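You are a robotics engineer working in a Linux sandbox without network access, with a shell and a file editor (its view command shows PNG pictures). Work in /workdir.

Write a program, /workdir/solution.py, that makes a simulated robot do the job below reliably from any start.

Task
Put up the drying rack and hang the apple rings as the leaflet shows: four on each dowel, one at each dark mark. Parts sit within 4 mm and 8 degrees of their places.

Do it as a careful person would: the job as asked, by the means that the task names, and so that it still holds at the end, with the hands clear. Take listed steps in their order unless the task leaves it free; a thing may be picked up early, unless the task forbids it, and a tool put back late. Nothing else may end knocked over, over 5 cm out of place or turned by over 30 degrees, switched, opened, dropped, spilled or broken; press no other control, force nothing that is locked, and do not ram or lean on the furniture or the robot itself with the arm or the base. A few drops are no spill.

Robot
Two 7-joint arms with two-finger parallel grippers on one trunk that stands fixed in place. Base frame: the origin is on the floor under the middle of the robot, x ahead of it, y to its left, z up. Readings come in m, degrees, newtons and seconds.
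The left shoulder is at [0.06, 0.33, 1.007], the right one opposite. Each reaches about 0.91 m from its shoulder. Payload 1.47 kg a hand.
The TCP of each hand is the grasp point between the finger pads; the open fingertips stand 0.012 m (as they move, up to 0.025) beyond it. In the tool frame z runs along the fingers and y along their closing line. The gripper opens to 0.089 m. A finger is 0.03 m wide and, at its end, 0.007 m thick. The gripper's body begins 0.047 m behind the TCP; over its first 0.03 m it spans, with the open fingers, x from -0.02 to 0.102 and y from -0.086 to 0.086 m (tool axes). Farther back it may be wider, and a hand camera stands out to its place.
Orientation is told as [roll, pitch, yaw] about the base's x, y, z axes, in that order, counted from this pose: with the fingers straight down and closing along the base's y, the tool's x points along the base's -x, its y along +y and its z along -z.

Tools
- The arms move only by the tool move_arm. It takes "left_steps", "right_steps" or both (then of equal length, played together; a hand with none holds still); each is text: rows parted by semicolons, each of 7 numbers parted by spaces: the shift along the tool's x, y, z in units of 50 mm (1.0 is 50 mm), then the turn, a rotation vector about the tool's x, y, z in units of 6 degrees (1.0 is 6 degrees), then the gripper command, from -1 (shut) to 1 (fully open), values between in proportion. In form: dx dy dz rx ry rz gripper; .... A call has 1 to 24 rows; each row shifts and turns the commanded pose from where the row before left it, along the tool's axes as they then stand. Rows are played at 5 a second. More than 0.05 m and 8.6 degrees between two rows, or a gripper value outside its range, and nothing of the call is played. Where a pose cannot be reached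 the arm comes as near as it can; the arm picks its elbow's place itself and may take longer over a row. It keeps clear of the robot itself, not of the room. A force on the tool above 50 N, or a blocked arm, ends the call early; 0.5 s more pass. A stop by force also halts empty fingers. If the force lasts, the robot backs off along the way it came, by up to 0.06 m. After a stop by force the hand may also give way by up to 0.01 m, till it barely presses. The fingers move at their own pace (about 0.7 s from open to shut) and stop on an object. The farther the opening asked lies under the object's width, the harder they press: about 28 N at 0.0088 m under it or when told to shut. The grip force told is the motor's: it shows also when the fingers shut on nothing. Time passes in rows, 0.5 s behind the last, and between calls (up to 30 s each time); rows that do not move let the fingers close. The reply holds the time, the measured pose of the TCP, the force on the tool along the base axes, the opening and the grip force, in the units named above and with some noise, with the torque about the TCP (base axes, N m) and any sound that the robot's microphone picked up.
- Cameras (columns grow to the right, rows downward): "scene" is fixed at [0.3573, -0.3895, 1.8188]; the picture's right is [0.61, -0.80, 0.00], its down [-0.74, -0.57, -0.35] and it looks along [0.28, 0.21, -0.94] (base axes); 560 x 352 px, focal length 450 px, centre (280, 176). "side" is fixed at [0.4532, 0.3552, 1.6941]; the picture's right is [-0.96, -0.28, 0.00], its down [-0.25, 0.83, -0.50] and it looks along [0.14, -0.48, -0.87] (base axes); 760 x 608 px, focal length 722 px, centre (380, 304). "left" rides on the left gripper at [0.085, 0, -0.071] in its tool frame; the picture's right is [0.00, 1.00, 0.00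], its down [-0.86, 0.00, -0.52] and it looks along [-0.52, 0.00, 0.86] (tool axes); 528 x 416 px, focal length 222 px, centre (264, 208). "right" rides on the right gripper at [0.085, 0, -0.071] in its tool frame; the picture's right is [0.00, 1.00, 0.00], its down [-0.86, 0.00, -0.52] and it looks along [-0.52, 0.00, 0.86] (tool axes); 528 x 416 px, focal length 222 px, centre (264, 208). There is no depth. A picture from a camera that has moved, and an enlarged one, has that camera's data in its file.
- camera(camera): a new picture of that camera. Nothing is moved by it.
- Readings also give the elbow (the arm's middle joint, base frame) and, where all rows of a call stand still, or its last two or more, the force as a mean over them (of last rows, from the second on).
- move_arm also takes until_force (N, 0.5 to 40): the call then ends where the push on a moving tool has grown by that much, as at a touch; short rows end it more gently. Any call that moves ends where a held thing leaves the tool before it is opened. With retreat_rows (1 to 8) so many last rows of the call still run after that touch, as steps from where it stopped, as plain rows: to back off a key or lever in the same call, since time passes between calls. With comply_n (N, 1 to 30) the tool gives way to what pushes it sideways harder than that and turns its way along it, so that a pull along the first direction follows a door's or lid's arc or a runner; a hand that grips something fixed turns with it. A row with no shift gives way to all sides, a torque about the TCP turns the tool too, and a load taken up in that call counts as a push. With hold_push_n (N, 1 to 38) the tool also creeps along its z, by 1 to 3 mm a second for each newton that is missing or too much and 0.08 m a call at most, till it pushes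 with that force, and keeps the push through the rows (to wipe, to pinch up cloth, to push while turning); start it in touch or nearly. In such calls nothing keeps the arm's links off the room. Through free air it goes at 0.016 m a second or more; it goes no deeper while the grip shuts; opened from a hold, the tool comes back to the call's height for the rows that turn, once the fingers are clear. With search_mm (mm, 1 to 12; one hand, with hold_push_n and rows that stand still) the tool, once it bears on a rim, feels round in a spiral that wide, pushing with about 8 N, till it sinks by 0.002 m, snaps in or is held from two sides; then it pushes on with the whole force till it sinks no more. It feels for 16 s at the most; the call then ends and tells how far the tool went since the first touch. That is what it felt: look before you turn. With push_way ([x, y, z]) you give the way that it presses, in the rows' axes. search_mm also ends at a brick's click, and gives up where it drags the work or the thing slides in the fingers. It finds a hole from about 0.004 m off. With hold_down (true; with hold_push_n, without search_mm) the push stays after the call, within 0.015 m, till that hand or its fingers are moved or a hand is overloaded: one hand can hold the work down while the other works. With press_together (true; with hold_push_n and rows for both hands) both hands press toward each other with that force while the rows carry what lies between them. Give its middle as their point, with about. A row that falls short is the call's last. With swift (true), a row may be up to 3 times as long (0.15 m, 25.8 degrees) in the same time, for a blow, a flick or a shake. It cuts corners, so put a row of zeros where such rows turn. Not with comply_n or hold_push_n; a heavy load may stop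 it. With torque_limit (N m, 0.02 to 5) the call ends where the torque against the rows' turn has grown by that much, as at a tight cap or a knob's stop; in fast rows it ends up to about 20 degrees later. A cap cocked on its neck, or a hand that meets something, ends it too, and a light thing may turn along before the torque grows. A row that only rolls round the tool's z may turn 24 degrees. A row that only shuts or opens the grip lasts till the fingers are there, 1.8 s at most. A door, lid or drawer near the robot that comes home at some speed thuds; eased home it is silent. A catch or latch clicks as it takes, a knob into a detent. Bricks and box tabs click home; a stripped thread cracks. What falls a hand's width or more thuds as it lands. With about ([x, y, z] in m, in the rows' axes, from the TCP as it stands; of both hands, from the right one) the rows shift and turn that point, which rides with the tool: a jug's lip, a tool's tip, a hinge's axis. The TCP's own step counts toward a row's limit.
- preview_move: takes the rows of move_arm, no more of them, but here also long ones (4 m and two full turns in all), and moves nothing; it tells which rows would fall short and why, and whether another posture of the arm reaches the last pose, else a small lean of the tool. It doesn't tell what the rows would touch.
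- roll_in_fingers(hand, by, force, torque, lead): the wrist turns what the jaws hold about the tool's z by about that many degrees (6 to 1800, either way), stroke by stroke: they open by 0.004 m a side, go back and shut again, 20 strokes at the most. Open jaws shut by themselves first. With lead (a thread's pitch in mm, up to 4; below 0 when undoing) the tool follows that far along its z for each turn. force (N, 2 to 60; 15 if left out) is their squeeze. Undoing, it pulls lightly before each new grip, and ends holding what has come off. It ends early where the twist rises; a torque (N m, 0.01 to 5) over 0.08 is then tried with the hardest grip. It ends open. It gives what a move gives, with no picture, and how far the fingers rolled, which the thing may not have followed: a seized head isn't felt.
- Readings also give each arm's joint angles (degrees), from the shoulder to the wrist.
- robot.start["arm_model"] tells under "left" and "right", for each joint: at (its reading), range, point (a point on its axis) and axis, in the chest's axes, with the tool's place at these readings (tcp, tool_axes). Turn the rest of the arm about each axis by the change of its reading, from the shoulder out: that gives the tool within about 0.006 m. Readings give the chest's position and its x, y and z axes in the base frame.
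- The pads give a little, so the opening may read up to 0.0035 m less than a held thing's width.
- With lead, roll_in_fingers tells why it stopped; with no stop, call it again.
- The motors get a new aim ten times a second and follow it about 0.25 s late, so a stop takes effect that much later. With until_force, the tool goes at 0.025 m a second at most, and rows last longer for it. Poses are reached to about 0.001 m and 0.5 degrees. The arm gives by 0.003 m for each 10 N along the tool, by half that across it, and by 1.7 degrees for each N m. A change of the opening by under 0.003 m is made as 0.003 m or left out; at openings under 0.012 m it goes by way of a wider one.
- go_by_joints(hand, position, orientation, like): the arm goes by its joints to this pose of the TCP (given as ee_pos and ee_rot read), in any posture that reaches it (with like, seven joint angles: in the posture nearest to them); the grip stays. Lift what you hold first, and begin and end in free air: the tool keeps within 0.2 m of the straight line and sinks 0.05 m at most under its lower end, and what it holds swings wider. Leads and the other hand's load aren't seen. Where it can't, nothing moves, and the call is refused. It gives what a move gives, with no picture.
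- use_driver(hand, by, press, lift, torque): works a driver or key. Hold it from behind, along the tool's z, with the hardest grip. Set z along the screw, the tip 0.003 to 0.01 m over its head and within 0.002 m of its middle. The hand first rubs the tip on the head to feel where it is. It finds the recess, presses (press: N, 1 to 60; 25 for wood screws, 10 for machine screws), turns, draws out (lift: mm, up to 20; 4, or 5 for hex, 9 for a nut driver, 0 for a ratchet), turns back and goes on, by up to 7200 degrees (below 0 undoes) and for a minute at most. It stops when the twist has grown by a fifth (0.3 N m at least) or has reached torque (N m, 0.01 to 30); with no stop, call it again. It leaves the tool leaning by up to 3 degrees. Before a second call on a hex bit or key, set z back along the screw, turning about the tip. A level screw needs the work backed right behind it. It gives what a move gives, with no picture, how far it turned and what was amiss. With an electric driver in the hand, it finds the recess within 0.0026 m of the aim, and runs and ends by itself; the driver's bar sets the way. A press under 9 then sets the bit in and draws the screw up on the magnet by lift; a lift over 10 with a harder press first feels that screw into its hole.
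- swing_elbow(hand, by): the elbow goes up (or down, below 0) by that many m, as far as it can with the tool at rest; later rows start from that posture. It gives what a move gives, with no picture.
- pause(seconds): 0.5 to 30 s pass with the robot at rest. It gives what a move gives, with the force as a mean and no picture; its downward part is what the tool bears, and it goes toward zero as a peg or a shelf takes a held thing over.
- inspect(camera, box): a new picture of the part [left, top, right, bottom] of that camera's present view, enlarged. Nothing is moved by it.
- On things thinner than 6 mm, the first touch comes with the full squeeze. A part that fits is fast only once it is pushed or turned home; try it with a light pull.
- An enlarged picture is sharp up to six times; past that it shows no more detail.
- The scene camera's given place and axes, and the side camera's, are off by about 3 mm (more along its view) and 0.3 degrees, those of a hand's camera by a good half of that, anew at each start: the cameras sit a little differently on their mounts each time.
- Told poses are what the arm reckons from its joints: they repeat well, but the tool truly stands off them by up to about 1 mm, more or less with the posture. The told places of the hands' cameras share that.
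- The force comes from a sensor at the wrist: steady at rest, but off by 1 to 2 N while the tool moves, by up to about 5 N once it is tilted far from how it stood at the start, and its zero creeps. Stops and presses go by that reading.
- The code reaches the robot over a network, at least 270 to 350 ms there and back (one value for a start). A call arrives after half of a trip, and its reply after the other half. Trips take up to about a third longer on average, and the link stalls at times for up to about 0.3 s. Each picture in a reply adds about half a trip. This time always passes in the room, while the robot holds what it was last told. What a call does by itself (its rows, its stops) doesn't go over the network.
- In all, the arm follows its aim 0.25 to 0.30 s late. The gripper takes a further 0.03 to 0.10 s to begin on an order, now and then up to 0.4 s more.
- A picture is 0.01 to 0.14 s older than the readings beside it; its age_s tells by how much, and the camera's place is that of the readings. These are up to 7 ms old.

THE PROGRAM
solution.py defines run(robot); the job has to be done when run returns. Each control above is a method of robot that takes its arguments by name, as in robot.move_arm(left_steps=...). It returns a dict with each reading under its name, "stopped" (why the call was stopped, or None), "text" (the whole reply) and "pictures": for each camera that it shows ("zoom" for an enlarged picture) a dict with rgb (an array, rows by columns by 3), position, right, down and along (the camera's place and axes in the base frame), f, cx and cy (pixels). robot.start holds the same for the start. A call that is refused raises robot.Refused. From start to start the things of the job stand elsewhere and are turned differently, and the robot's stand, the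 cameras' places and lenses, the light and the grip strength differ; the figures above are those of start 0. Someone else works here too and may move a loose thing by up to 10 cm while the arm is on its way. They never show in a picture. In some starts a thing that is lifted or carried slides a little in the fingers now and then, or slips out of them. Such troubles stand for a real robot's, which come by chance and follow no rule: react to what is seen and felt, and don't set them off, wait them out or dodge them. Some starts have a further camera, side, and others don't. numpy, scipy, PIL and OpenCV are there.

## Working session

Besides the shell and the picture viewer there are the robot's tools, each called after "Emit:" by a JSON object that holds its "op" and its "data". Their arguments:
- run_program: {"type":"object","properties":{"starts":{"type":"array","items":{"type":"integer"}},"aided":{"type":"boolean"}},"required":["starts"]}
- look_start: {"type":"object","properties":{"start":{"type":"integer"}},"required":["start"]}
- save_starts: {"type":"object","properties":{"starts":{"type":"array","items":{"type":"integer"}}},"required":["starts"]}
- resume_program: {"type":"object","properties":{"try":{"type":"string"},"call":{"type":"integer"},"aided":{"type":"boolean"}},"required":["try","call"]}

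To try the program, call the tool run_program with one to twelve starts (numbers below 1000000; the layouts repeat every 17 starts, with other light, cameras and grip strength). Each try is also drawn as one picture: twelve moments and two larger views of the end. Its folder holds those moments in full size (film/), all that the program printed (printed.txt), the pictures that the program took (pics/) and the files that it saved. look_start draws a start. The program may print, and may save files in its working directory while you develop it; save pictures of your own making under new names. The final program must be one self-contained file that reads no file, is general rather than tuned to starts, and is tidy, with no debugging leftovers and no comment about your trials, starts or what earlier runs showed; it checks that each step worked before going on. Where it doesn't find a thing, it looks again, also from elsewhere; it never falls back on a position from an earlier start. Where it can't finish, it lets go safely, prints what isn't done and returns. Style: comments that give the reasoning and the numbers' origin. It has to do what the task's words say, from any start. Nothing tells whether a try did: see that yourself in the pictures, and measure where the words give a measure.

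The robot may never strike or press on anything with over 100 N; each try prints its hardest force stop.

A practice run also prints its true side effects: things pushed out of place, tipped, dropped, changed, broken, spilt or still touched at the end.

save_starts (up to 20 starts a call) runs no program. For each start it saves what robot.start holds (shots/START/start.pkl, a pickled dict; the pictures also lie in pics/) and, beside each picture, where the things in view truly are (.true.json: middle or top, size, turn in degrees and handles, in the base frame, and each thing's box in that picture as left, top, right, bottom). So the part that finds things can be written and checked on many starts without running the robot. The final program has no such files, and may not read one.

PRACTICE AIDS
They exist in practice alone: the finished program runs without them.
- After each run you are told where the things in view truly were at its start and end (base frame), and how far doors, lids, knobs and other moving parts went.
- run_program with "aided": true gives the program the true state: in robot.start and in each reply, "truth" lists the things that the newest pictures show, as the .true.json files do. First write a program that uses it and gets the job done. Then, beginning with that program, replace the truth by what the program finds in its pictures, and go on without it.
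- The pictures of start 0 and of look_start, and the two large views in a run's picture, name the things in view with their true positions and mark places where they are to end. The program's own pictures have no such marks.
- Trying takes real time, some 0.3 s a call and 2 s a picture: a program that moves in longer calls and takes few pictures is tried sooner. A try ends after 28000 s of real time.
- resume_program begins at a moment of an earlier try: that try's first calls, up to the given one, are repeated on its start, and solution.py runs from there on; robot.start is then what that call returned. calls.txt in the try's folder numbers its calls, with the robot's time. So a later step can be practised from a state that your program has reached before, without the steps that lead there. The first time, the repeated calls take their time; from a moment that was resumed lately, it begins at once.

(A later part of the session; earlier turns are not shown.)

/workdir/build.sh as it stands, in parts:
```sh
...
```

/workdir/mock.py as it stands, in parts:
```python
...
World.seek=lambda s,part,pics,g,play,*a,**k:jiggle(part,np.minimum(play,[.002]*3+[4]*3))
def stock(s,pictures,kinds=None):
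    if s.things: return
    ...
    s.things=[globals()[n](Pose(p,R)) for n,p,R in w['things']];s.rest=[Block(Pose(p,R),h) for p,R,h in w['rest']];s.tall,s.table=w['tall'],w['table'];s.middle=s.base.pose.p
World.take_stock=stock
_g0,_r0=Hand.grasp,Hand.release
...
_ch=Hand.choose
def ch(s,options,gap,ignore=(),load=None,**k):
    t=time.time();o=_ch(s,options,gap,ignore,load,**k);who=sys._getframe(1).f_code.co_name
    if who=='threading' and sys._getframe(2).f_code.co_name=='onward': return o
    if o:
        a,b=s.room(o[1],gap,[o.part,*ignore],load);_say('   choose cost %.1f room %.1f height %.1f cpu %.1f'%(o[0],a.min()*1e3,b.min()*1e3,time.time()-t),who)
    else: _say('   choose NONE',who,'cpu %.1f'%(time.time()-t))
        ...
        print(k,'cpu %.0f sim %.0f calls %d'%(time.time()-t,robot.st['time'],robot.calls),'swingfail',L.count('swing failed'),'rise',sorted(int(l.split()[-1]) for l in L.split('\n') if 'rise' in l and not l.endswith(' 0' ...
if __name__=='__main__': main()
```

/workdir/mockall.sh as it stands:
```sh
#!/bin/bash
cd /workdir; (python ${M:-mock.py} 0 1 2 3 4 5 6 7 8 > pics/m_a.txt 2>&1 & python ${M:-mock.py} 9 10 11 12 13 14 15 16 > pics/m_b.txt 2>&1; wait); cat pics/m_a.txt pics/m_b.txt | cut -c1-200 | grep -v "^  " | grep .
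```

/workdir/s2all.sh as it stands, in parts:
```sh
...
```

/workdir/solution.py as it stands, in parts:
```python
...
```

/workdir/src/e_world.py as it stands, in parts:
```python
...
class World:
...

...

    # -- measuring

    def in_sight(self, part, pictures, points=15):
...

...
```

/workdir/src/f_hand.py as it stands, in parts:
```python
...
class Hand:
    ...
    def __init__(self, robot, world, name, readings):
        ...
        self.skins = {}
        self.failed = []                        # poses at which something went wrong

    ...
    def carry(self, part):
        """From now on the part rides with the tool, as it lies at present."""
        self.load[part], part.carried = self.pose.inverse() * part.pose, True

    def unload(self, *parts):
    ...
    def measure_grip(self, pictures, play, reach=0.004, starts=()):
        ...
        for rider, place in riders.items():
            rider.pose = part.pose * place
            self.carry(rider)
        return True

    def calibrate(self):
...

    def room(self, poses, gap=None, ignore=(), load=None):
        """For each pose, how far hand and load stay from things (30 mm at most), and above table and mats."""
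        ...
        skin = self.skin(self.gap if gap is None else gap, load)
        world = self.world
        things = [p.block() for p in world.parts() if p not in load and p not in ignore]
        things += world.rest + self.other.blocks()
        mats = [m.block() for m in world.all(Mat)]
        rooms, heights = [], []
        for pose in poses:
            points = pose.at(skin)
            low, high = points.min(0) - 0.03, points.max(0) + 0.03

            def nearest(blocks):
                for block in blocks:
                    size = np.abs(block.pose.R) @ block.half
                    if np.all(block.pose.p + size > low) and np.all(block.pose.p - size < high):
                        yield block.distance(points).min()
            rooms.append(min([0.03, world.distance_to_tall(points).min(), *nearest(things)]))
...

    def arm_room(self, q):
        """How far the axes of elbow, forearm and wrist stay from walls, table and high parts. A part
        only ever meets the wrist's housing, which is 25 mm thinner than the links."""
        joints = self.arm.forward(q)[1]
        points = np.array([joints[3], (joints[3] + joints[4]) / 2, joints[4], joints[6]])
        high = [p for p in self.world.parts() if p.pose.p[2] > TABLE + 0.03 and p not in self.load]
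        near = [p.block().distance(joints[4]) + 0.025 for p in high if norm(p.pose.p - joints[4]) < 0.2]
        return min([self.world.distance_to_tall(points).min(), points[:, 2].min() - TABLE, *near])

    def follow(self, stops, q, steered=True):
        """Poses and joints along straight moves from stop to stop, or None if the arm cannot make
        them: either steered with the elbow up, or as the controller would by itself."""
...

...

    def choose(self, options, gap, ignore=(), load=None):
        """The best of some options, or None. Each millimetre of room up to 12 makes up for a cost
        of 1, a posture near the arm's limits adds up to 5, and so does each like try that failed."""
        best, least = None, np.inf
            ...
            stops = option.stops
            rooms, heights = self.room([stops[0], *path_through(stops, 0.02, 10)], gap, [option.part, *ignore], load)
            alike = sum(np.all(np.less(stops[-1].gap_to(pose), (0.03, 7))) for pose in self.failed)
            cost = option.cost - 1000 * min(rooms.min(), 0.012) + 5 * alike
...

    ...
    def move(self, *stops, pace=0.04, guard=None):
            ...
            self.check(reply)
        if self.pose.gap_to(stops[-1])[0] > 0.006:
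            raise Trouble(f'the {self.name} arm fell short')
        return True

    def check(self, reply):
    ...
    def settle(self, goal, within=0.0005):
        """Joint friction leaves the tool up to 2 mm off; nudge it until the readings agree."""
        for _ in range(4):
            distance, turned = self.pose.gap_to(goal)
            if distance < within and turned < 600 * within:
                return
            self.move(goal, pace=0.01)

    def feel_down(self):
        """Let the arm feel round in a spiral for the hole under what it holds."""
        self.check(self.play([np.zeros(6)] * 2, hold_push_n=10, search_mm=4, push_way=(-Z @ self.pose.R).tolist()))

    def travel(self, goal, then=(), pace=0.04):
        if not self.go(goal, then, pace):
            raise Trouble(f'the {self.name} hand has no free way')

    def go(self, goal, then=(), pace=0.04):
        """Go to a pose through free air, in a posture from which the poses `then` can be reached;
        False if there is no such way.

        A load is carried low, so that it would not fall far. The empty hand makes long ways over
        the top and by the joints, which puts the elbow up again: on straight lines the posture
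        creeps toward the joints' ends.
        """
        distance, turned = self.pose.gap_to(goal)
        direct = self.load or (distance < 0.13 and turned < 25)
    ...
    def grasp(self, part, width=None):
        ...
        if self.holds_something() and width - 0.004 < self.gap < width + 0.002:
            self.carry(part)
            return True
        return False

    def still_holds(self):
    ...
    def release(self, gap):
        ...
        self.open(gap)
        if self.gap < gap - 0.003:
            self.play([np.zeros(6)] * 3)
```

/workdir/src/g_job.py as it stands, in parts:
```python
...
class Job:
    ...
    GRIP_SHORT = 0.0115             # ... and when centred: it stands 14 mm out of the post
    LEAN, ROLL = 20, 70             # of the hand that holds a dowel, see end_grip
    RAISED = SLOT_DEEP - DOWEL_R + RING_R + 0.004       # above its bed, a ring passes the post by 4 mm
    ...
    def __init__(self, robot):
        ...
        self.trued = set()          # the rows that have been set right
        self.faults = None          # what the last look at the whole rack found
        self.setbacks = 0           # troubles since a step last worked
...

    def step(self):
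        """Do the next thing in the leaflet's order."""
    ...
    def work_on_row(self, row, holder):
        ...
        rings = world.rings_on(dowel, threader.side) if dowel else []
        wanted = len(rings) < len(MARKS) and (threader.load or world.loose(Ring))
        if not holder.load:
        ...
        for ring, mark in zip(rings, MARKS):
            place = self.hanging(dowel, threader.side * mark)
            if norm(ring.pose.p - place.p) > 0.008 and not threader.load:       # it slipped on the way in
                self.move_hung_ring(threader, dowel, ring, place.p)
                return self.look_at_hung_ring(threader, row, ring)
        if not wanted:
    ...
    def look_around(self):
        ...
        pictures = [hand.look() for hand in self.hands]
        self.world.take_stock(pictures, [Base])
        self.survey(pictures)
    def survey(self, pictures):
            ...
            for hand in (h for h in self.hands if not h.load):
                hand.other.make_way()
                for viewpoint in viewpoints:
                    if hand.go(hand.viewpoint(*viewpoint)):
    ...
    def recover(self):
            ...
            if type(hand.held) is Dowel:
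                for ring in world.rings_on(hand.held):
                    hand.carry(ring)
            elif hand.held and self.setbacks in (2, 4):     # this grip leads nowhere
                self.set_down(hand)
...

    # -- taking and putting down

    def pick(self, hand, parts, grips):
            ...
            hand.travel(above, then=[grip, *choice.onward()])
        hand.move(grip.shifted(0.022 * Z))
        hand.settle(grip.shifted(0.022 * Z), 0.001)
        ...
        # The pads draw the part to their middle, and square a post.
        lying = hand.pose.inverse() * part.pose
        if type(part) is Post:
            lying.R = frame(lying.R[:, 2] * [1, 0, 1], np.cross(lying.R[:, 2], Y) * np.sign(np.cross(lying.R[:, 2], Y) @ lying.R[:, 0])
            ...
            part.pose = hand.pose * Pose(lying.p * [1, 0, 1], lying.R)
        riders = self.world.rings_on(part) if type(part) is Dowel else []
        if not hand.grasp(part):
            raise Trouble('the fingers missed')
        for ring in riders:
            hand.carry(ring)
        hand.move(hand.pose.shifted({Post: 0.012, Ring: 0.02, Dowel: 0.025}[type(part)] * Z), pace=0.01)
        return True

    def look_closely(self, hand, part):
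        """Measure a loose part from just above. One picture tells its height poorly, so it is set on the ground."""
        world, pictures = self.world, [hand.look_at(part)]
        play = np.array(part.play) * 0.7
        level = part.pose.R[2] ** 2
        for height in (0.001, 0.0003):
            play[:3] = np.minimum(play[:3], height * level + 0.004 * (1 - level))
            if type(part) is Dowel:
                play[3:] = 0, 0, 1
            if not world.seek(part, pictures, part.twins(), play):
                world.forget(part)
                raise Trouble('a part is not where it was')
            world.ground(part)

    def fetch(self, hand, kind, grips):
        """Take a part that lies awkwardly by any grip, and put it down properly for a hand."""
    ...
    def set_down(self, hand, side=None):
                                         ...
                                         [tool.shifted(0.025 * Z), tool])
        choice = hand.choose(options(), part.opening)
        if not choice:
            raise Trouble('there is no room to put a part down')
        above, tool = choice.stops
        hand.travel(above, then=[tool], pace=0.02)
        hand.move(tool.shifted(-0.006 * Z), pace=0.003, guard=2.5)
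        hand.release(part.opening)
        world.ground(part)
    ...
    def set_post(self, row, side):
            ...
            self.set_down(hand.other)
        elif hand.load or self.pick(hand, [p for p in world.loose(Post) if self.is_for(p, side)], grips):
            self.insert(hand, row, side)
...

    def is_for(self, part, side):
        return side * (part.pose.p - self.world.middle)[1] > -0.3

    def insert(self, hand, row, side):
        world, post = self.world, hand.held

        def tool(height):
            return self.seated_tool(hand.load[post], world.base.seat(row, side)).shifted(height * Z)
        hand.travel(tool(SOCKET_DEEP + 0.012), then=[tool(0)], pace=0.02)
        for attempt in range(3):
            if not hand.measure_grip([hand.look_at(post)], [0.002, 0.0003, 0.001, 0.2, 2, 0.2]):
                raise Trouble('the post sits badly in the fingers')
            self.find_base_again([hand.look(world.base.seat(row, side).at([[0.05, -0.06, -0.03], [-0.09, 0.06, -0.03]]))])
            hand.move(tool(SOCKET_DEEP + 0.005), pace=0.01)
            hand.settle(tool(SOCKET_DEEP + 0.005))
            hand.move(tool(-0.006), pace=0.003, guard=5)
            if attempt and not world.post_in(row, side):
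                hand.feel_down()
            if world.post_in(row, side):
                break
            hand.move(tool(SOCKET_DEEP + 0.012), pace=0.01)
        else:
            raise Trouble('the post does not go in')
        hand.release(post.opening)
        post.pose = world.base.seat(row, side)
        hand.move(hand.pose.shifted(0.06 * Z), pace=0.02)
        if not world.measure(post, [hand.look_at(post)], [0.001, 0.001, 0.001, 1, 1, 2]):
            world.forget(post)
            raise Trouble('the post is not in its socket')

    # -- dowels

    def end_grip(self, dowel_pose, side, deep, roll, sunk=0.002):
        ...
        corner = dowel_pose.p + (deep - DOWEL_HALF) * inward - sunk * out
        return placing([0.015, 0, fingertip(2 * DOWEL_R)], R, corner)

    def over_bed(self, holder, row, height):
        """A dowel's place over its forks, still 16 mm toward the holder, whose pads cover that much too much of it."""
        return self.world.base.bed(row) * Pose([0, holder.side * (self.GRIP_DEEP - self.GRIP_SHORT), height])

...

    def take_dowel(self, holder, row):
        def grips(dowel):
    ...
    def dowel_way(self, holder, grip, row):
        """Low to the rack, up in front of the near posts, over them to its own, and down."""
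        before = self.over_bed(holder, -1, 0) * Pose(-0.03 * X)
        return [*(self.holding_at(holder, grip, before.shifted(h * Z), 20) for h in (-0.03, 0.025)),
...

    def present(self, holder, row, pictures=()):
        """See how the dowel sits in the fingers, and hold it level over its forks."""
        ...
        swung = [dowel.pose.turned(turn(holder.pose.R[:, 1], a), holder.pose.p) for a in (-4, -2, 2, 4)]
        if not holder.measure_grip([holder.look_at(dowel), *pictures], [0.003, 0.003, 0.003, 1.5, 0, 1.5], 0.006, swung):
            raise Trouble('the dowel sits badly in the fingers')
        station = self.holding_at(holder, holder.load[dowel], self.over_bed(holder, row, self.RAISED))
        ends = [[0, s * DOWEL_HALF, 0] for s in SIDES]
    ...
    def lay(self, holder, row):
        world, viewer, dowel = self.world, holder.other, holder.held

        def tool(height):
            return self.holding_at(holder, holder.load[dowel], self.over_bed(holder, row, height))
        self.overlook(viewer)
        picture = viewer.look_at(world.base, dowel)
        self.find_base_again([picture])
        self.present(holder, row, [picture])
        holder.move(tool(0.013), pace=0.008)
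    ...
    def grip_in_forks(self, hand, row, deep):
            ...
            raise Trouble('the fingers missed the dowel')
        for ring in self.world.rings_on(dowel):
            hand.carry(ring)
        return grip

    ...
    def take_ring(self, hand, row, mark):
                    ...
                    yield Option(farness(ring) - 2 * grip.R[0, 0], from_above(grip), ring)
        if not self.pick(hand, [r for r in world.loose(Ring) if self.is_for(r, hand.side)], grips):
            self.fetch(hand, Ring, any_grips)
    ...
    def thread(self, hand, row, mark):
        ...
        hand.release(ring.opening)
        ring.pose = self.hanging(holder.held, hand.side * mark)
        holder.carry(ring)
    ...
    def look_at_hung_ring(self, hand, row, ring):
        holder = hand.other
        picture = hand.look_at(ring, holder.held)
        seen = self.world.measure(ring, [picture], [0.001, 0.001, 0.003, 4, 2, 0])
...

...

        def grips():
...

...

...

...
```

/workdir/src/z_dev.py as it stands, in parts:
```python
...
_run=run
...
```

```bash
cd /workdir && cat > ed.py <<'E'
def sub(f,a,b,n=1):
    s=open(f).read();assert s.count(a)>=1,(f,a);assert n!=1 or s.count(a)==1,(f,a,s.count(a));open(f,'w').write(s.replace(a,b))
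def between(f,a,b,new):
    s=open(f).read();assert s.count(a)==1,(f,a,s.count(a));i=s.index(a);j=s.index(b,i);open(f,'w').write(s[:i]+new+s[j:])
A,B,C,D,W,H,J,DEV=['src/%s.py'%n for n in 'a_base b_parts c_fit d_find e_world f_hand g_job z_dev'.split()]
E
python - <<'E'
from ed import *
sub(H,"self.failed = []                        # poses at which something went wrong","self.tried = []                         # where the options ended that it has set out for")
between(H,'    def arm_room(self, q):','    def follow(','''    def arm_room(self, q):
        """How far the axes of elbow, forearm and wrist stay from walls, table and high parts. A part
        only ever meets the wrist's housing, which is 25 mm thinner than the links. The forearm
        keeps 40 mm more from a wall: beside the robot, out of sight, a door frame may stand out."""
        _, joints, axes = self.arm.forward(q)
        points = np.array([joints[6], joints[4], joints[4] - 0.15 * axes[4], joints[4] - 0.3 * axes[4], joints[3]])
        high = [p for p in self.world.parts() if p.pose.p[2] > TABLE + 0.03 and p not in self.load]
        near = [p.block().distance(joints[4]) + 0.025 for p in high if norm(p.pose.p - joints[4]) < 0.2]
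        return min([*self.world.distance_to_tall(points) - [0, 0, 0.04, 0.04, 0.04], points[:, 2].min() - TABLE, *near])

''')
sub(H,'''    def choose(self, options, gap, ignore=(), load=None):
        """The best of some options, or None. Each millimetre of room up to 12 makes up for a cost
        of 1, a posture near the arm's limits adds up to 5, and so does each like try that failed."""''','''    def choose(self, options, gap, load=None):
        """The best of some options, or None. Each millimetre of room up to 12 makes up for a cost
        of 1, a posture near the arm's limits adds up to 5, and so does each like try before."""''')
sub(H,"[option.part, *ignore], load)","option.part, load)")
sub(H,"def room(self, poses, gap=None, ignore=(), load=None):","def room(self, poses, gap=None, target=None, load=None):")
sub(H,"p not in load and p not in ignore]","p not in load and p is not target]")
sub(H,"sum(np.all(np.less(stops[-1].gap_to(pose), (0.03, 7))) for pose in self.failed)","sum(stops[-1].is_near(pose, 0.015, 7) for pose in self.tried)")
sub(H,'''        if self.pose.gap_to(stops[-1])[0] > 0.006:
            raise Trouble(f'the {self.name} arm fell short')
        return True
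''','''        self.check_reached(stops[-1], 0.015)
        return True

    def check_reached(self, goal, within):
        if norm(self.pose.p - goal.p) > within:
            raise Trouble(f'the {self.name} arm fell short')
''')
between(H,'''        for _ in range(4):
            distance, turned = self.pose.gap_to(goal)''','    def travel(','''        for _ in range(4):
            if not self.pose.is_near(goal, within, 600 * within):
                self.move(goal, pace=0.01)
        self.check_reached(goal, 0.003)

    def feel_down(self):
        """Let the arm feel round in a spiral for the hole under what it holds."""
        self.play([np.zeros(6)] * 2, hold_push_n=10, search_mm=4, push_way=(-Z @ self.pose.R).tolist())

    def approach(self, options, gap, pace=0.04):
        """Go to the first stop of the best option to which there is a way; returns that, or None."""
        options = list(options)
        for _ in range(6):
            choice = self.choose(options, gap)
            if not choice:
                break
            if self.go(choice.stops[0], [*choice.stops[1:], *choice.onward()], pace):
                self.tried.append(choice.stops[-1])
                return choice
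            options = [o for o in options if not o.stops[0].is_near(choice.stops[0], 0.03, 14)]
        return None

''')
sub(H,'''        distance, turned = self.pose.gap_to(goal)
        direct = self.load or (distance < 0.13 and turned < 25)
''','''        direct = self.load or self.pose.is_near(goal, 0.13, 25)
''')
sub(H,'''        if self.gap < gap - 0.003:
            self.play([np.zeros(6)] * 3)
''','''        if self.gap < gap - 0.003:
            self.play([np.zeros(6)] * 3)

    def let_go(self):
        """The last resort: lower the load until it touches something, and leave it there."""
        self.move(self.pose.shifted((TABLE - self.pose.p[2]) * Z), pace=0.005, guard=3)
        self.release(self.held.opening)
        self.back_off()
''')

between(J,'''        self.faults = None          # what the last''','    def step(self):','''        self.checked = False        # whether the last look at the whole rack found all in place
        self.setbacks = 0           # troubles since a step last worked

    def hand_on(self, side):
        return self.left if side > 0 else self.right

    def attempt(self, action, *arguments, times=1):
        """Whether an action went through without a trouble."""
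        for _ in range(times):
            try:
                action(*arguments)
                return True
            except (Trouble, self.robot.Refused) as trouble:
                print(trouble)
        return False

    def do(self):
        if self.attempt(self.look_around, times=3):
            for _ in range(70):     # without troubles the job has 19 steps
                self.setbacks = 0 if self.attempt(self.step) else self.setbacks + 1
                if self.checked or self.setbacks > 6:
                    break
                if self.setbacks:
                    self.attempt(self.recover, times=2)
        self.finish()

''')
sub(J,'''            place = self.hanging(dowel, threader.side * mark)
            if norm(ring.pose.p - place.p) > 0.008 and not threader.load:       # it slipped on the way in
                self.move_hung_ring(threader, dowel, ring, place.p)
''','''            place = dowel.hanging(threader.side * mark).p
            if norm(ring.pose.p - place) > 0.008 and not threader.load:         # it slipped on the way in
                self.move_hung_ring(threader, dowel, ring, place)
''')
between(J,'''        self.world.take_stock(pictures, [Base])''','    # -- taking and putting down','''        self.world.search(pictures, [Base])
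        self.survey(pictures)

    def survey(self, pictures):
        """Let the free hands look over the table until everything is accounted for."""
        world, free = self.world, [hand for hand in self.hands if not hand.load]
        for viewpoints in self.VIEWPOINTS:
            for hand in free:
                hand.other.make_way()
                pictures += [hand.look() for place in viewpoints if hand.go(hand.viewpoint(*place))]
            world.drop_moved(pictures)
            world.search(pictures)
            if world.base and free and not world.is_complete():
                world.search_rack(self.overlook(free[-1]))
                world.search(pictures, fallen=True)
            if world.is_complete():
                break

    def recover(self):
        """Find out what the hands really hold and where everything is now."""
        world = self.world
        for hand in sorted(self.hands, key=lambda h: type(h.held) is Dowel):
            part = hand.held
            if part and not hand.still_holds():
                world.forget(*hand.load)
                hand.release(part.opening)
                hand.back_off()
            elif part and part in world.placed():
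                hand.release(hand.gap + 0.012)
                hand.back_off()
            elif not part and hand.pose.p[2] < Hand.CRUISE + 0.03:
                hand.open(min(max(hand.gap + 0.01, hand.asked), Hand.WIDEST))
                hand.back_off()
        self.survey([hand.look() for hand in self.hands])
        self.trued = {row for row in self.trued if world.is_full(row)}
        for hand in self.hands:
            if type(hand.held) is Dowel:
                for ring in world.rings_on(hand.held):
                    hand.carry(ring)
            elif hand.held and self.setbacks in (2, 4):     # this grip leads nowhere
                self.set_down(hand)

    def finish(self):
        """Put down what is still held, take the hands away and tell what is not done."""
        for hand in sorted(self.hands, key=lambda h: type(h.held) is Dowel):
            if type(hand.held) is Dowel:
                self.attempt(self.lay, hand, -hand.side)
            elif hand.held:
                self.attempt(self.set_down, hand)
            if hand.held:
                self.attempt(hand.let_go)
        for hand in self.hands:
            self.attempt(hand.make_way)
        faults = list(self.world.faults()) or ['the rings are not checked to be in their places'] * (not self.checked)
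        if faults:
            print('not done:', '; '.join(faults))

    def find_base_again(self, picture):
        if not self.world.measure_base([picture], [0.003, 0.003, 0, 0, 0, 0.5]):
            raise Trouble('the base is not where it was')

''')
between(J,'''        hand.other.make_way()
        choice = parts and''','''        hand.move(grip.shifted(0.022 * Z))''','''        if not parts:
            return False
        hand.other.make_way()
        hand.open(parts[0].opening)
        choice = hand.approach([option for part in parts for option in grips(part)], hand.asked)
        if not choice:
            return False
        part = choice.part
        self.look_closely(hand, part)
        # That choice was made from afar. Make it anew, keeping the hand's turn if that can be.
        choice = hand.approach([o._replace(cost=o.cost + hand.pose.gap_to(o.stops[0])[1]) for o in grips(part)], hand.asked)
        if not choice:
            return self.pick(hand, [p for p in parts if p is not part], grips)
        grip = choice.stops[-1]
''')
between(J,'''        lying = hand.pose.inverse() * part.pose
''','''        riders = self.world''','''        closing = hand.pose.R[:, 1]
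        if type(part) is Post:
            part.pose = part.pose.squared(closing)
        if type(part) is not Dowel:
            part.pose = part.pose.shifted(closing * (closing @ (hand.pose.p - part.pose.p)))
''')
sub(J,'''        riders = self.world.rings_on(part) if type(part) is Dowel else []
        if not hand.grasp(part):
            raise Trouble('the fingers missed')
        for ring in riders:
            hand.carry(ring)
''','''        if not hand.grasp(part):
            raise Trouble('the fingers missed')
''')
sub(H,'''            self.carry(part)
            return True
        return False
''','''            self.carry(part)
            return True
        return False
''')
sub(H,'''        """From now on the part rides with the tool, as it lies at present."""
        self.load[part], part.carried = self.pose.inverse() * part.pose, True
''','''        """From now on the part rides with the tool as it lies at present, and so do the rings on it."""
        for rider in [part, *(self.world.rings_on(part) if type(part) is Dowel else ())]:
            self.load[rider], rider.carried = self.pose.inverse() * rider.pose, True
''')
sub(H,'''            rider.pose = part.pose * place
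            self.carry(rider)
''','''            rider.pose = part.pose * place
        for rider in riders:
            self.carry(rider)
''')
sub(J,'''                for ring in world.rings_on(hand.held):
                    hand.carry(ring)
''','''                hand.carry(hand.held)
''')
sub(J,'''        for ring in self.world.rings_on(dowel):
            hand.carry(ring)
        return grip''','''        return grip''')
between(J,'    def look_closely(','    def fetch(','''    def look_closely(self, hand, part):
        """Measure a loose part from just above. One picture tells its height and tilt poorly: the ground gives those."""
        world, pictures = self.world, [hand.look_at(part)]
        play = [0.003] * 3 + list(np.minimum(part.play[3:], 0.5 + 5 * part.pose.R[2] ** 2))
        nudged = [part.pose.shifted([x, y, 0]) for x, y in itertools.product(np.arange(-0.01, 0.011, 0.005), repeat=2)]
        if not (world.seek(part, pictures, part.twins(), play) or world.seek(part, pictures, nudged, play, needed=0.7)):
            world.belied.append(part.pose.p)
            world.forget(part)
            raise Trouble('a part is not where it was')
        world.ground(part)

''')
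sub(J,'''        choice = hand.choose(options(), part.opening)
        if not choice:
            raise Trouble('there is no room to put a part down')
        above, tool = choice.stops
        hand.travel(above, then=[tool], pace=0.02)
        hand.move(tool.shifted(-0.006 * Z), pace=0.003, guard=2.5)
''','''        choice = hand.approach(options(), part.opening, pace=0.02)
        if not choice:
            raise Trouble('there is no room to put a part down')
        hand.move(choice.stops[-1].shifted(-0.006 * Z), pace=0.003, guard=2.5)
''')
sub(J,"[p for p in world.loose(Post) if self.is_for(p, side)]","world.loose(Post)")
sub(J,"[r for r in world.loose(Ring) if self.is_for(r, hand.side)]","world.loose(Ring)")
between(J,'    def is_for(','    # -- dowels','''    def insert(self, hand, row, side):
        world, post = self.world, hand.held

        def tool(height, short=0):
            return self.seated_tool(hand.load[post], world.base.seat(row, side) * Pose([-short, 0, height]))
        # Held 25 mm short, the post leaves its socket open to view: one picture shows both, so that
        # the camera's errors drop out. The socket leaves it only 0.5 mm a side.
        hand.travel(tool(SOCKET_DEEP + 0.01, 0.025), then=[tool(0)], pace=0.02)
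        socket = world.base.seat(row, side).at([[0.04, s * 0.03, SOCKET_DEEP - POST_HALF[2]] for s in SIDES])
        picture = hand.look(np.vstack([post.block().skin(0.05), socket]))
        if not hand.measure_grip([picture], [0.002, 0.0003, 0.001, 0.2, 2, 0.2]):
            raise Trouble('the post sits badly in the fingers')
        self.find_base_again(picture)
        hand.move(tool(SOCKET_DEEP + 0.004), pace=0.01)
        hand.settle(tool(SOCKET_DEEP + 0.004))
        hand.move(tool(-0.008), pace=0.003, guard=8)
        if not world.post_in(row, side):
            hand.feel_down()
        if not world.post_in(row, side):
            hand.move(tool(SOCKET_DEEP + 0.01), pace=0.01)
            raise Trouble('the post does not go in')
        hand.release(post.opening)
        post.pose = world.base.seat(row, side)
        hand.move(hand.pose.shifted(0.06 * Z), pace=0.02)
        if not world.measure(post, [hand.look_at(post)], post.play_in_rack, needed=0.5):
            world.forget(post)
            raise Trouble('the post is not in its socket')

''')
sub(J,"        return placing([0.015, 0, fingertip(2 * DOWEL_R)], R, corner)","        return placing(self.PAD_CORNER, R, corner)")
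sub(J,"    LEAN, ROLL =","    PAD_CORNER = np.array([0.015, 0, fingertip(Dowel.width)])       # the one that reaches farthest along it\n    LEAN, ROLL =")
between(J,'    def over_bed(','    def take_dowel(','''    def holding_at(self, holder, grip, row, height, before=0, roll=ROLL):
        """The pose of a hand that holds a dowel so, at a height over its forks, with the pads just
        outside the post. The dowel is then still 16 mm too far toward that hand."""
        along = pointing(grip.R[:, 1], X)
        bed = self.world.base.bed(row)
        inward = -holder.side * bed.R[:, 1]
        return placing(grip.p + along * (along @ (self.PAD_CORNER - grip.p)),
                       frame(inward, up_and_near(inward, roll)) @ frame(along, -Z).T,
                       bed.at([-before, holder.side * (DOWEL_HALF - self.GRIP_SHORT), height]))

''')
between(J,'''        before = self.over_bed(holder, -1, 0)''','    def present(','''        return [*(self.holding_at(holder, grip, -1, height, before=0.03, roll=20) for height in (-0.03, 0.025)),
                *(self.holding_at(holder, grip, row, height) for height in (self.RAISED, 0))]

''')
sub(J,'''        if not holder.measure_grip([holder.look_at(dowel), *pictures], [0.003, 0.003, 0.003, 1.5, 0, 1.5], 0.006, swung):''','''        lengthwise = 0.003 * (len(holder.load) == 1)        # only the marks tell that, and rings hide them
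        if not holder.measure_grip([holder.look_at(dowel), *pictures], [0.003, lengthwise, 0.003, 1.5, 0, 1.5], 0.006, swung):''')
sub(J,"self.over_bed(holder, row, self.RAISED))","row, self.RAISED)")
sub(J,'''self.over_bed(holder, row, height))
        self.overlook(viewer)
        picture = viewer.look_at(world.base, dowel)
        self.find_base_again([picture])
''','''row, height)
        picture = self.overlook(holder.other)
''')
sub(J,"world, viewer, dowel = self.world, holder.other, holder.held","world, dowel = self.world, holder.held")
sub(J,"self.hanging(holder.held, hand.side * mark)","holder.held.hanging(hand.side * mark)")
between(J,'''        holder = hand.other
        picture = hand.look_at(ring, holder.held)''','    def move_hung_ring(','''        holder, dowel = hand.other, hand.other.held
        picture = hand.look_at(ring, dowel)
        if not self.measure_hung_ring(dowel, ring, picture):
            holder.unload(ring)
            raise Trouble('the ring does not hang where it should')
        holder.carry(ring)
        self.present(holder, row, [picture])

    def measure_hung_ring(self, dowel, ring, picture):
        """False, and the ring is forgotten, if it does not hang near its place."""
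        station = dowel.station_of(ring.pose.p)
        guesses = [dowel.hanging(station + by, askew) for by in (0, -0.005, 0.005) for askew in (0, -10, 10, -20, 20)]
        if not self.world.seek(ring, [picture], guesses, ring.play_in_rack, 0.005):
            self.world.forget(ring)
            return False
        ring.pose = Pose(dowel.hanging(dowel.station_of(ring.pose.p)).p, ring.pose.R)
        return True

''')
sub(J,'''        under = dowel.pose.at(dowel.pose.local(ring.pose.p)[1] * Y)
        shift = along * ((place - under) @ along)
''','''        under = dowel.pose.p + dowel.station_of(ring.pose.p) * along
        shift = along * ((place - under) @ along)
''')
sub(J,'''        choice = hand.choose(grips(), 0.026)
        if not choice:
            raise Trouble('a hung ring cannot be reached')
        above, grip, goal = choice.stops
        hand.open(0.026)
        hand.travel(above, then=[grip, goal])
''','''        hand.open(0.026)
        choice = hand.approach(grips(), hand.asked)
        if not choice:
            raise Trouble('a hung ring cannot be reached')
        above, grip, goal = choice.stops
''')
sub(J,"ring.pose = Pose(under + shift - HANG * Z, frame(along, Z))","ring.pose = dowel.hanging(dowel.station_of(place))")
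between(J,'    def overlook(','    def rings_off(','''    def overlook(self, hand):
        """A picture of the rack from above. The camera looks a little backward, past its fingers."""
        base = self.world.base.pose
        if abs(base.local(hand.other.pose.p)[1]) < 0.1:
            hand.other.make_way()
        for near, aside in ((0.02, 0.02), (0.04, 0.05), (0.07, 0.1)):
            R = leaning(heading_of(base.R[:, 0]), hand.DOWNWARD - 8)
            goal = placing(hand.mount.p, R, base.at([-near, hand.side * aside, 0.31]))
            if hand.pose.is_near(goal, 0.005, 2) or (hand.postures(goal) and hand.go(goal)):
                picture = hand.look(Block(base, BASE_HALF + [0, 0.02, 0.09]).skin(0.1))
                self.find_base_again(picture)
                return picture
        raise Trouble('the rack cannot be looked at')

    def inspect_row(self, viewer, row):
        world, picture = self.world, self.overlook(viewer)
        dowel = world.dowel_in(row)
        rings = world.rings_on(dowel)
        guesses = [world.base.bed(row) * Pose((self.shift_of(row) + by) * Y) for by in (0, -0.006, 0.006)]
        if not world.seek(dowel, [picture], guesses, dowel.play_in_rack, 0.006):
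            world.forget(dowel, *rings)
            raise Trouble('the dowel is not in the forks')
        for ring in rings:
            if not self.measure_hung_ring(dowel, ring, picture):
                raise Trouble('a ring is not where it was hung')

''')
between(J,'''        world = self.world
        self.faults = self.missing_in_rack()''','def run(robot)','''        world = self.world
        if not world.is_complete():
            self.survey([])         # with both hands free, all of the table can be seen
        self.left.make_way()
        for row in ROWS:
            if world.dowel_in(row):
                self.inspect_row(self.right, row)
            lacking = not world.dowel_in(row) or (world.loose(Ring) and not world.is_full(row))
            if lacking or abs(self.shift_of(row)) > 0.003 or self.rings_off(row, 0.8):
                self.trued.discard(row)
        self.checked = self.trued == set(ROWS)


''')
sub(W,'''    # -- measuring
''','''    def is_full(self, row):
        dowel = self.base and self.dowel_in(row)
        return bool(dowel) and len(self.rings_on(dowel)) == len(MARKS)

    def faults(self):
        if not self.base:
            yield 'the base was not found'
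            return
        for row, name in zip(ROWS, ('far', 'near')):
            yield from (f'a {name} post is missing' for side in SIDES if not self.post_in(row, side))
            if not self.is_full(row):
                yield f'the {name} dowel ' + ('lacks rings' if self.dowel_in(row) else 'is not in its forks')

    # -- measuring
''')
# dev
sub(DEV,'_ts=World.take_stock\ndef _t(self,pictures,*a):','_ts=World.search\ndef _t(self,pictures,*a,**k):')
sub(DEV,'_ts(self,pictures,*a)','_ts(self,pictures,*a,**k)')
sub(DEV,"World.take_stock=_t","""World.search=_t
_fg=World.forget
def _f2(self,*parts):
    _say('  forget',*[(type(t).__name__,_mm(t.pose.p)) for t in parts],_sys._getframe(1).f_code.co_name);_fg(self,*parts)
World.forget=_f2
_sr=World.search_rack
def _sr2(self,picture):
    keep=list(self.things);_sr(self,picture);_say('  rack found',*[(type(t).__name__,_mm(t.pose.p)) for t in self.things if t not in keep])
World.search_rack=_sr2
_fd=Hand.feel_down
def _fd2(self):
    p=self.pose;_fd(self);_say('  felt',_mm(self.pose.p-p.p),self.readings['stopped'])
Hand.feel_down=_fd2""")
sub(DEV,"if who.f_code.co_name=='measure_grip' else","if who.f_code.co_name in('measure_grip','measure_base','measure_hung_ring') else")
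sub('mock.py','def stock(s,pictures,kinds=None):','def stock(s,pictures,kinds=None,fallen=False):')
sub('mock.py','World.take_stock=stock','World.search=stock;World.drop_moved=World.search_rack=lambda *a:None')
sub('mock.py','def ch(s,options,gap,ignore=(),load=None,**k):\n    t=time.time();o=_ch(s,options,gap,ignore,load,**k)','def ch(s,options,gap,load=None):\n    t=time.time();o=_ch(s,options,gap,load)')
sub('mock.py','[o.part,*ignore],load','o.part,load')
E
./build.sh && python - <<'E'
import pickle,glob
exec(''.join(open(f).read() for f in sorted(glob.glob('/workdir/src/[a-f]_*.py'))))
s=pickle.load(open('shots/0/start.pkl','rb'));a=Arm(s,'right');t,j,ax=a.forward(np.array(s['right_joint angles']));print(j.round(3),j[4]-.3*ax[4])
E
./mockall.sh
```

```text
2132 solution.py
[[ 0.06  -0.33   1.007]
 [ 0.06  -0.33   1.007]
 [-0.019 -0.162  1.234]
 [ 0.028 -0.17   1.256]
 [ 0.355 -0.292  1.294]
 [ 0.355 -0.292  1.294]
 [ 0.423 -0.326  1.197]] [ 0.08748383 -0.15852588  1.32008586]
Still running in the background as job /tmp/bash_jobs.1000/ef884d9531ce (pid 7890).
```

```bash
cd /workdir && cat pics/m_a.txt pics/m_b.txt | cut -c1-220; ls -la pics/mock*.txt | head -20
```

```text
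-rw-r--r-- 1 agent agent 36372 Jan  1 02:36 pics/mock0.txt
-rw-r--r-- 1 agent agent  9894 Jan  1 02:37 pics/mock1.txt
-rw-r--r-- 1 agent agent  9541 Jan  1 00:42 pics/mock10.txt
-rw-r--r-- 1 agent agent  9604 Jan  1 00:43 pics/mock11.txt
-rw-r--r-- 1 agent agent  9590 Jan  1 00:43 pics/mock12.txt
-rw-r--r-- 1 agent agent  9596 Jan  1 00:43 pics/mock13.txt
-rw-r--r-- 1 agent agent  9532 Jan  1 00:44 pics/mock14.txt
-rw-r--r-- 1 agent agent  9600 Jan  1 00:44 pics/mock15.txt
-rw-r--r-- 1 agent agent  9596 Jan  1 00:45 pics/mock16.txt
-rw-r--r-- 1 agent agent 38771 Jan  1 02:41 pics/mock2.txt
-rw-r--r-- 1 agent agent 24161 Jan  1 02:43 pics/mock3.txt
-rw-r--r-- 1 agent agent 20065 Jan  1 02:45 pics/mock4.txt
-rw-r--r-- 1 agent agent  9674 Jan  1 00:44 pics/mock5.txt
-rw-r--r-- 1 agent agent  9599 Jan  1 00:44 pics/mock6.txt
-rw-r--r-- 1 agent agent  9594 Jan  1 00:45 pics/mock7.txt
-rw-r--r-- 1 agent agent  7553 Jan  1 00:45 pics/mock8.txt
-rw-r--r-- 1 agent agent 53732 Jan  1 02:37 pics/mock9.txt
```

```bash
cd /workdir && kill -- -$(cat /tmp/bash_jobs.1000/ef884d9531ce/pid); for k in 0 2 3 4 9; do echo == $k; grep TROUBLE pics/mock$k.txt | cut -c1-140 | head -3; done; grep -B12 -m1 TROUBLE pics/mock0.txt | cut -c1-160
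```

```text
== 0
   66 TROUBLE the right hand has no free way @ set_post pick make_way travel
  731 TROUBLE there is no room to put a part down @ step set_post fetch set_down
  742 TROUBLE the left hand has no free way @ step set_post insert travel
== 2
  905 TROUBLE there is no room to put a part down @ step set_post fetch set_down
  918 TROUBLE the left hand has no free way @ step set_post insert travel
  931 TROUBLE there is no room to put a part down @ main attempt recover set_down
== 3
  513 TROUBLE the right hand has no free way @ set_post pick make_way travel
  516 TROUBLE the right hand has no free way @ recover survey make_way travel
  520 TROUBLE the right hand has no free way @ recover survey make_way travel
== 4
  413 TROUBLE there is no room to put a part down @ step set_post fetch set_down
  426 TROUBLE the left hand has no free way @ step set_post insert travel
  439 TROUBLE there is no room to put a part down @ main attempt recover set_down
== 9
  235 TROUBLE the right hand has no free way @ set_post pick make_way travel
 1232 TROUBLE the right hand has no free way @ set_post pick make_way travel
 1476 TROUBLE there is no room to put a part down @ step set_post fetch set_down
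   36   swing failed right [540.1 89.4 868.1] [-10.3 -26.7 -2.7 146.0 13.9 27.1 -23.6]
   52    choose cost 32.2 room 22.3 height 31.6 cpu 0.0 approach
   56   guarded True went [0.0 0.0 -22.0] left [-0.0 -0.0 0.0] dF [0.0 0.0 0.0] T [0.0 0.0 0.0]
   57   grasp True 0.018 5 J [-78.0 -62.0 115.0 119.0 -27.0 -9.0 94.0]
   58 > set_down right 1
   58    choose cost -7.3 room 16.1 height 3.0 cpu 0.1 approach
   60    low_way Post rise 0
   63   guarded False went [0.0 0.0 -28.2] left [-0.0 -0.0 -2.8] dF [0.0 0.0 0.0] T [0.0 0.0 0.0] J [-79.0 -60.0 119.0 113.0 -25.0 3.0 96.0]
   66   guarded True went [-0.0 -0.0 50.0] left [0.0 0.0 -0.0] dF [0.0 0.0 0.0] T [0.0 0.0 0.0]
   66 > set_post 1 1
   66   swing failed right [553.8 -420.0 1030.0] [-76.9 -52.8 116.6 114.1 -26.9 6.3 91.5]
   66   swing failed right [553.8 -420.0 1030.0] [-76.9 -52.8 116.6 114.1 -26.9 6.3 91.5]
   66 TROUBLE the right hand has no free way @ set_post pick make_way travel
```

```bash
cd /workdir && head -14 pics/mock0.txt | cut -c1-160; head -14 pics/mock2.txt | cut -c1-160; python - <<'E'
import pickle,numpy as np
for k in range(17):
    w=pickle.load(open('pics/world%d.pkl'%k,'rb'));t=w['tall']
    ys=np.where(t[0]>0)[0];b=[p for n,p,R in w['things'] if n=='Base'][0]
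    print(k,'free y',(ys.min()*.002-.8).round(3),(ys.max()*.002-.8).round(3),'base',b[:2].round(3),len(ys))
E
```

```text
    8 > survey list
   31 > set_post 1 1
   33    choose NONE approach cpu 0.0
   33 > fetch left type function
   34    choose NONE approach cpu 0.9
   36    choose cost 32.2 room 22.3 height 31.6 cpu 0.1 approach
   36   swing failed right [540.1 89.4 868.1] [-10.3 -26.7 -2.7 146.0 13.9 27.1 -23.6]
   52    choose cost 32.2 room 22.3 height 31.6 cpu 0.0 approach
   56   guarded True went [0.0 0.0 -22.0] left [-0.0 -0.0 0.0] dF [0.0 0.0 0.0] T [0.0 0.0 0.0]
   57   grasp True 0.018 5 J [-78.0 -62.0 115.0 119.0 -27.0 -9.0 94.0]
   58 > set_down right 1
   58    choose cost -7.3 room 16.1 height 3.0 cpu 0.1 approach
   60    low_way Post rise 0
   63   guarded False went [0.0 0.0 -28.2] left [-0.0 -0.0 -2.8] dF [0.0 0.0 0.0] T [0.0 0.0 0.0] J [-79.0 -60.0 119.0 113.0 -25.0 3.0 96.0]
    0 swung [  18.  -22.    0.  125.    0.   77. -162.]
    9 > survey list
   28 > set_post 1 1
   30    choose NONE approach cpu 0.0
   30 > fetch left type function
   31    choose NONE approach cpu 0.7
   33    choose cost 31.5 room 20.6 height 31.6 cpu 0.1 approach
   38    choose cost 31.5 room 20.6 height 31.6 cpu 0.0 approach
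   42   guarded True went [-0.0 0.0 -22.0] left [-0.0 0.0 0.0] dF [0.0 0.0 0.0] T [0.0 0.0 0.0]
   43   grasp True 0.018 5 J [24.0 49.0 8.0 85.0 63.0 56.0 -122.0]
   44 > set_down right 1
   44    choose cost -1.8 room 23.7 height 3.0 cpu 0.5 approach
   49    low_way Post rise 0
   52   guarded False went [0.0 0.0 -28.2] left [0.0 -0.0 -2.8] dF [0.0 0.0 0.0] T [0.0 0.0 0.0] J [29.0 46.0 12.0 90.0 113.0 14.0 -134.0]
0 free y -0.676 0.698 base [ 0.724 -0.15 ] 688
1 free y -0.578 0.698 base [ 0.723 -0.055] 639
2 free y -0.576 0.698 base [ 0.716 -0.035] 638
3 free y -0.628 0.698 base [ 0.726 -0.107] 664
4 free y -0.578 0.698 base [ 0.722 -0.051] 639
5 free y -0.626 0.698 base [ 0.736 -0.09 ] 663
6 free y -0.678 0.698 base [ 0.723 -0.144] 689
7 free y -0.676 0.698 base [ 0.723 -0.147] 688
8 free y -0.578 0.698 base [ 0.716 -0.043] 639
9 free y -0.578 0.698 base [ 0.715 -0.039] 639
10 free y -0.678 0.698 base [ 0.722 -0.157] 689
11 free y -0.58 0.698 base [ 0.735 -0.053] 640
12 free y -0.676 0.698 base [ 0.724 -0.155] 688
13 free y -0.578 0.698 base [ 0.716 -0.06 ] 639
14 free y -0.526 0.698 base [ 0.744 -0.007] 613
15 free y -0.676 0.698 base [ 0.725 -0.144] 688
16 free y -0.68 0.698 base [ 0.717 -0.152] 690
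```

```bash
cd /workdir && cat > d3.py <<'E'
import sys;sys.argv=['x']
exec(open('mock.py').read().replace("if __name__=='__main__': main()",""))
r=Fake(0);j=Job(r);j.look_around();w=j.world
for p in w.all(Post): print(p.pose.p.round(3),p.pose.R.round(2).tolist())
h=j.left;post=max(w.all(Post),key=lambda p:p.pose.p[1])
grip = placing([-0.003, 0, 0.012], leaning(heading_of(pointing(post.pose.R[:, 0], X)), 35), post.pose.at((POST_HALF[2] - 0.013) * Z))
print([(q.round(),h.arm_room(q)) for q in h.arm.upright_postures(grip)],h.room(from_above(grip),.028,post))
tool=j.seated_tool(grip.inverse()*post.pose,w.base.seat(1,1));print([(q.round(),h.arm_room(q)) for q in h.arm.upright_postures(tool)])
q=h.arm.upright_postures(tool)[0];_,jo,ax=h.arm.forward(q);P=np.array([jo[6],jo[4],jo[4]-.15*ax[4],jo[4]-.3*ax[4],jo[3]]);print(P.round(3),w.distance_to_tall(P))
E
python d3.py
```

```text
    8 > survey list
[0.562 0.092 0.793] [[-0.99, 0.11, 0.0], [-0.11, -0.99, 0.0], [0.0, 0.0, 1.0]]
[0.555 0.164 0.793] [[-0.92, -0.4, 0.0], [0.4, -0.92, 0.0], [0.0, 0.0, 1.0]]
[ 0.554 -0.383  0.793] [[0.94, -0.34, 0.0], [0.34, 0.94, 0.0], [0.0, 0.0, 1.0]]
[ 0.572 -0.338  0.793] [[-0.99, -0.16, 0.0], [0.16, -0.99, 0.0], [0.0, 0.0, 1.0]]
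[(array([  4.,  13.,   9., 145., -22., -13.,  11.]), np.float64(-0.03328685756041261)), (array([ 31.,  14.,  -3., 130., 103.,  -2., -99.]), np.float64(0.048493837165438314))] (array([0.03, 0.03]), array([0.11566222, 0.05566222]))
[(array([ 35.,  56.,  -6.,  65., -25.,  31.,  50.]), np.float64(0.0040000034868717185))]
[[ 0.673 -0.044  0.962]
 [ 0.578  0.015  1.014]
 [ 0.691 -0.045  0.936]
 [ 0.805 -0.105  0.859]
 [ 0.288  0.179  1.125]] [0.17600001 0.27       0.156      0.044      0.43514115]
```

```bash
cd /workdir && python - <<'E'
from ed import *
sub(H,"        points = np.array([joints[6], joints[4], joints[4] - 0.15 * axes[4], joints[4] - 0.3 * axes[4], joints[3]])\n","        forearm = pointing(axes[4], joints[3] - joints[4])\n        points = np.array([joints[6], joints[4], joints[4] + 0.15 * forearm, joints[4] + 0.3 * forearm, joints[3]])\n")
E
sed -i 's/python \${M/timeout 550 python -u ${M/g' mockall.sh; ./mockall.sh
```

```text
0 cpu 41 sim 558 calls 259 swingfail 0 rise [] noway 0 MOCK 0 elb [367, 458] fetch 0 ok
1 cpu 31 sim 605 calls 270 swingfail 1 rise [] noway 0 MOCK 0 elb [444, 391] fetch 0 ok
2 cpu 31 sim 604 calls 270 swingfail 0 rise [] noway 0 MOCK 0 elb [374, 367] fetch 0 ok
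3 cpu 43 sim 572 calls 263 swingfail 0 rise [] noway 0 MOCK 0 elb [407, 452] fetch 0 ok
4 cpu 32 sim 593 calls 266 swingfail 1 rise [] noway 0 MOCK 0 elb [398, 427] fetch 0 ok
5 cpu 40 sim 583 calls 265 swingfail 1 rise [] noway 0 MOCK 0 elb [453, 442] fetch 0 ok
6 cpu 39 sim 571 calls 264 swingfail 0 rise [] noway 0 MOCK 0 elb [347, 452] fetch 0 ok
7 cpu 45 sim 560 calls 261 swingfail 0 rise [] noway 0 MOCK 0 elb [353, 479] fetch 0 ok
8 cpu 36 sim 569 calls 260 swingfail 2 rise [] noway 0 MOCK 0 elb [452, 416] fetch 0 ok
9 cpu 29 sim 582 calls 264 swingfail 1 rise [] noway 0 MOCK 0 elb [454, 388] fetch 0 ok
10 cpu 35 sim 585 calls 266 swingfail 0 rise [] noway 0 MOCK 0 elb [382, 487] fetch 0 ok
11 cpu 31 sim 585 calls 264 swingfail 0 rise [] noway 0 MOCK 0 elb [370, 380] fetch 0 ok
12 cpu 45 sim 592 calls 268 swingfail 0 rise [] noway 0 MOCK 0 elb [381, 470] fetch 0 ok
13 cpu 32 sim 562 calls 260 swingfail 0 rise [] noway 0 MOCK 0 elb [346, 420] fetch 0 ok
14 cpu 34 sim 605 calls 270 swingfail 0 rise [] noway 0 MOCK 0 elb [404, 372] fetch 0 ok
15 cpu 48 sim 553 calls 258 swingfail 0 rise [] noway 0 MOCK 0 elb [346, 419] fetch 0 ok
16 cpu 43 sim 582 calls 266 swingfail 0 rise [] noway 1 MOCK 0 elb [361, 524] fetch 0 ok
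```

```bash
cd /workdir && ./build.sh
```

```text
2133 solution.py
```

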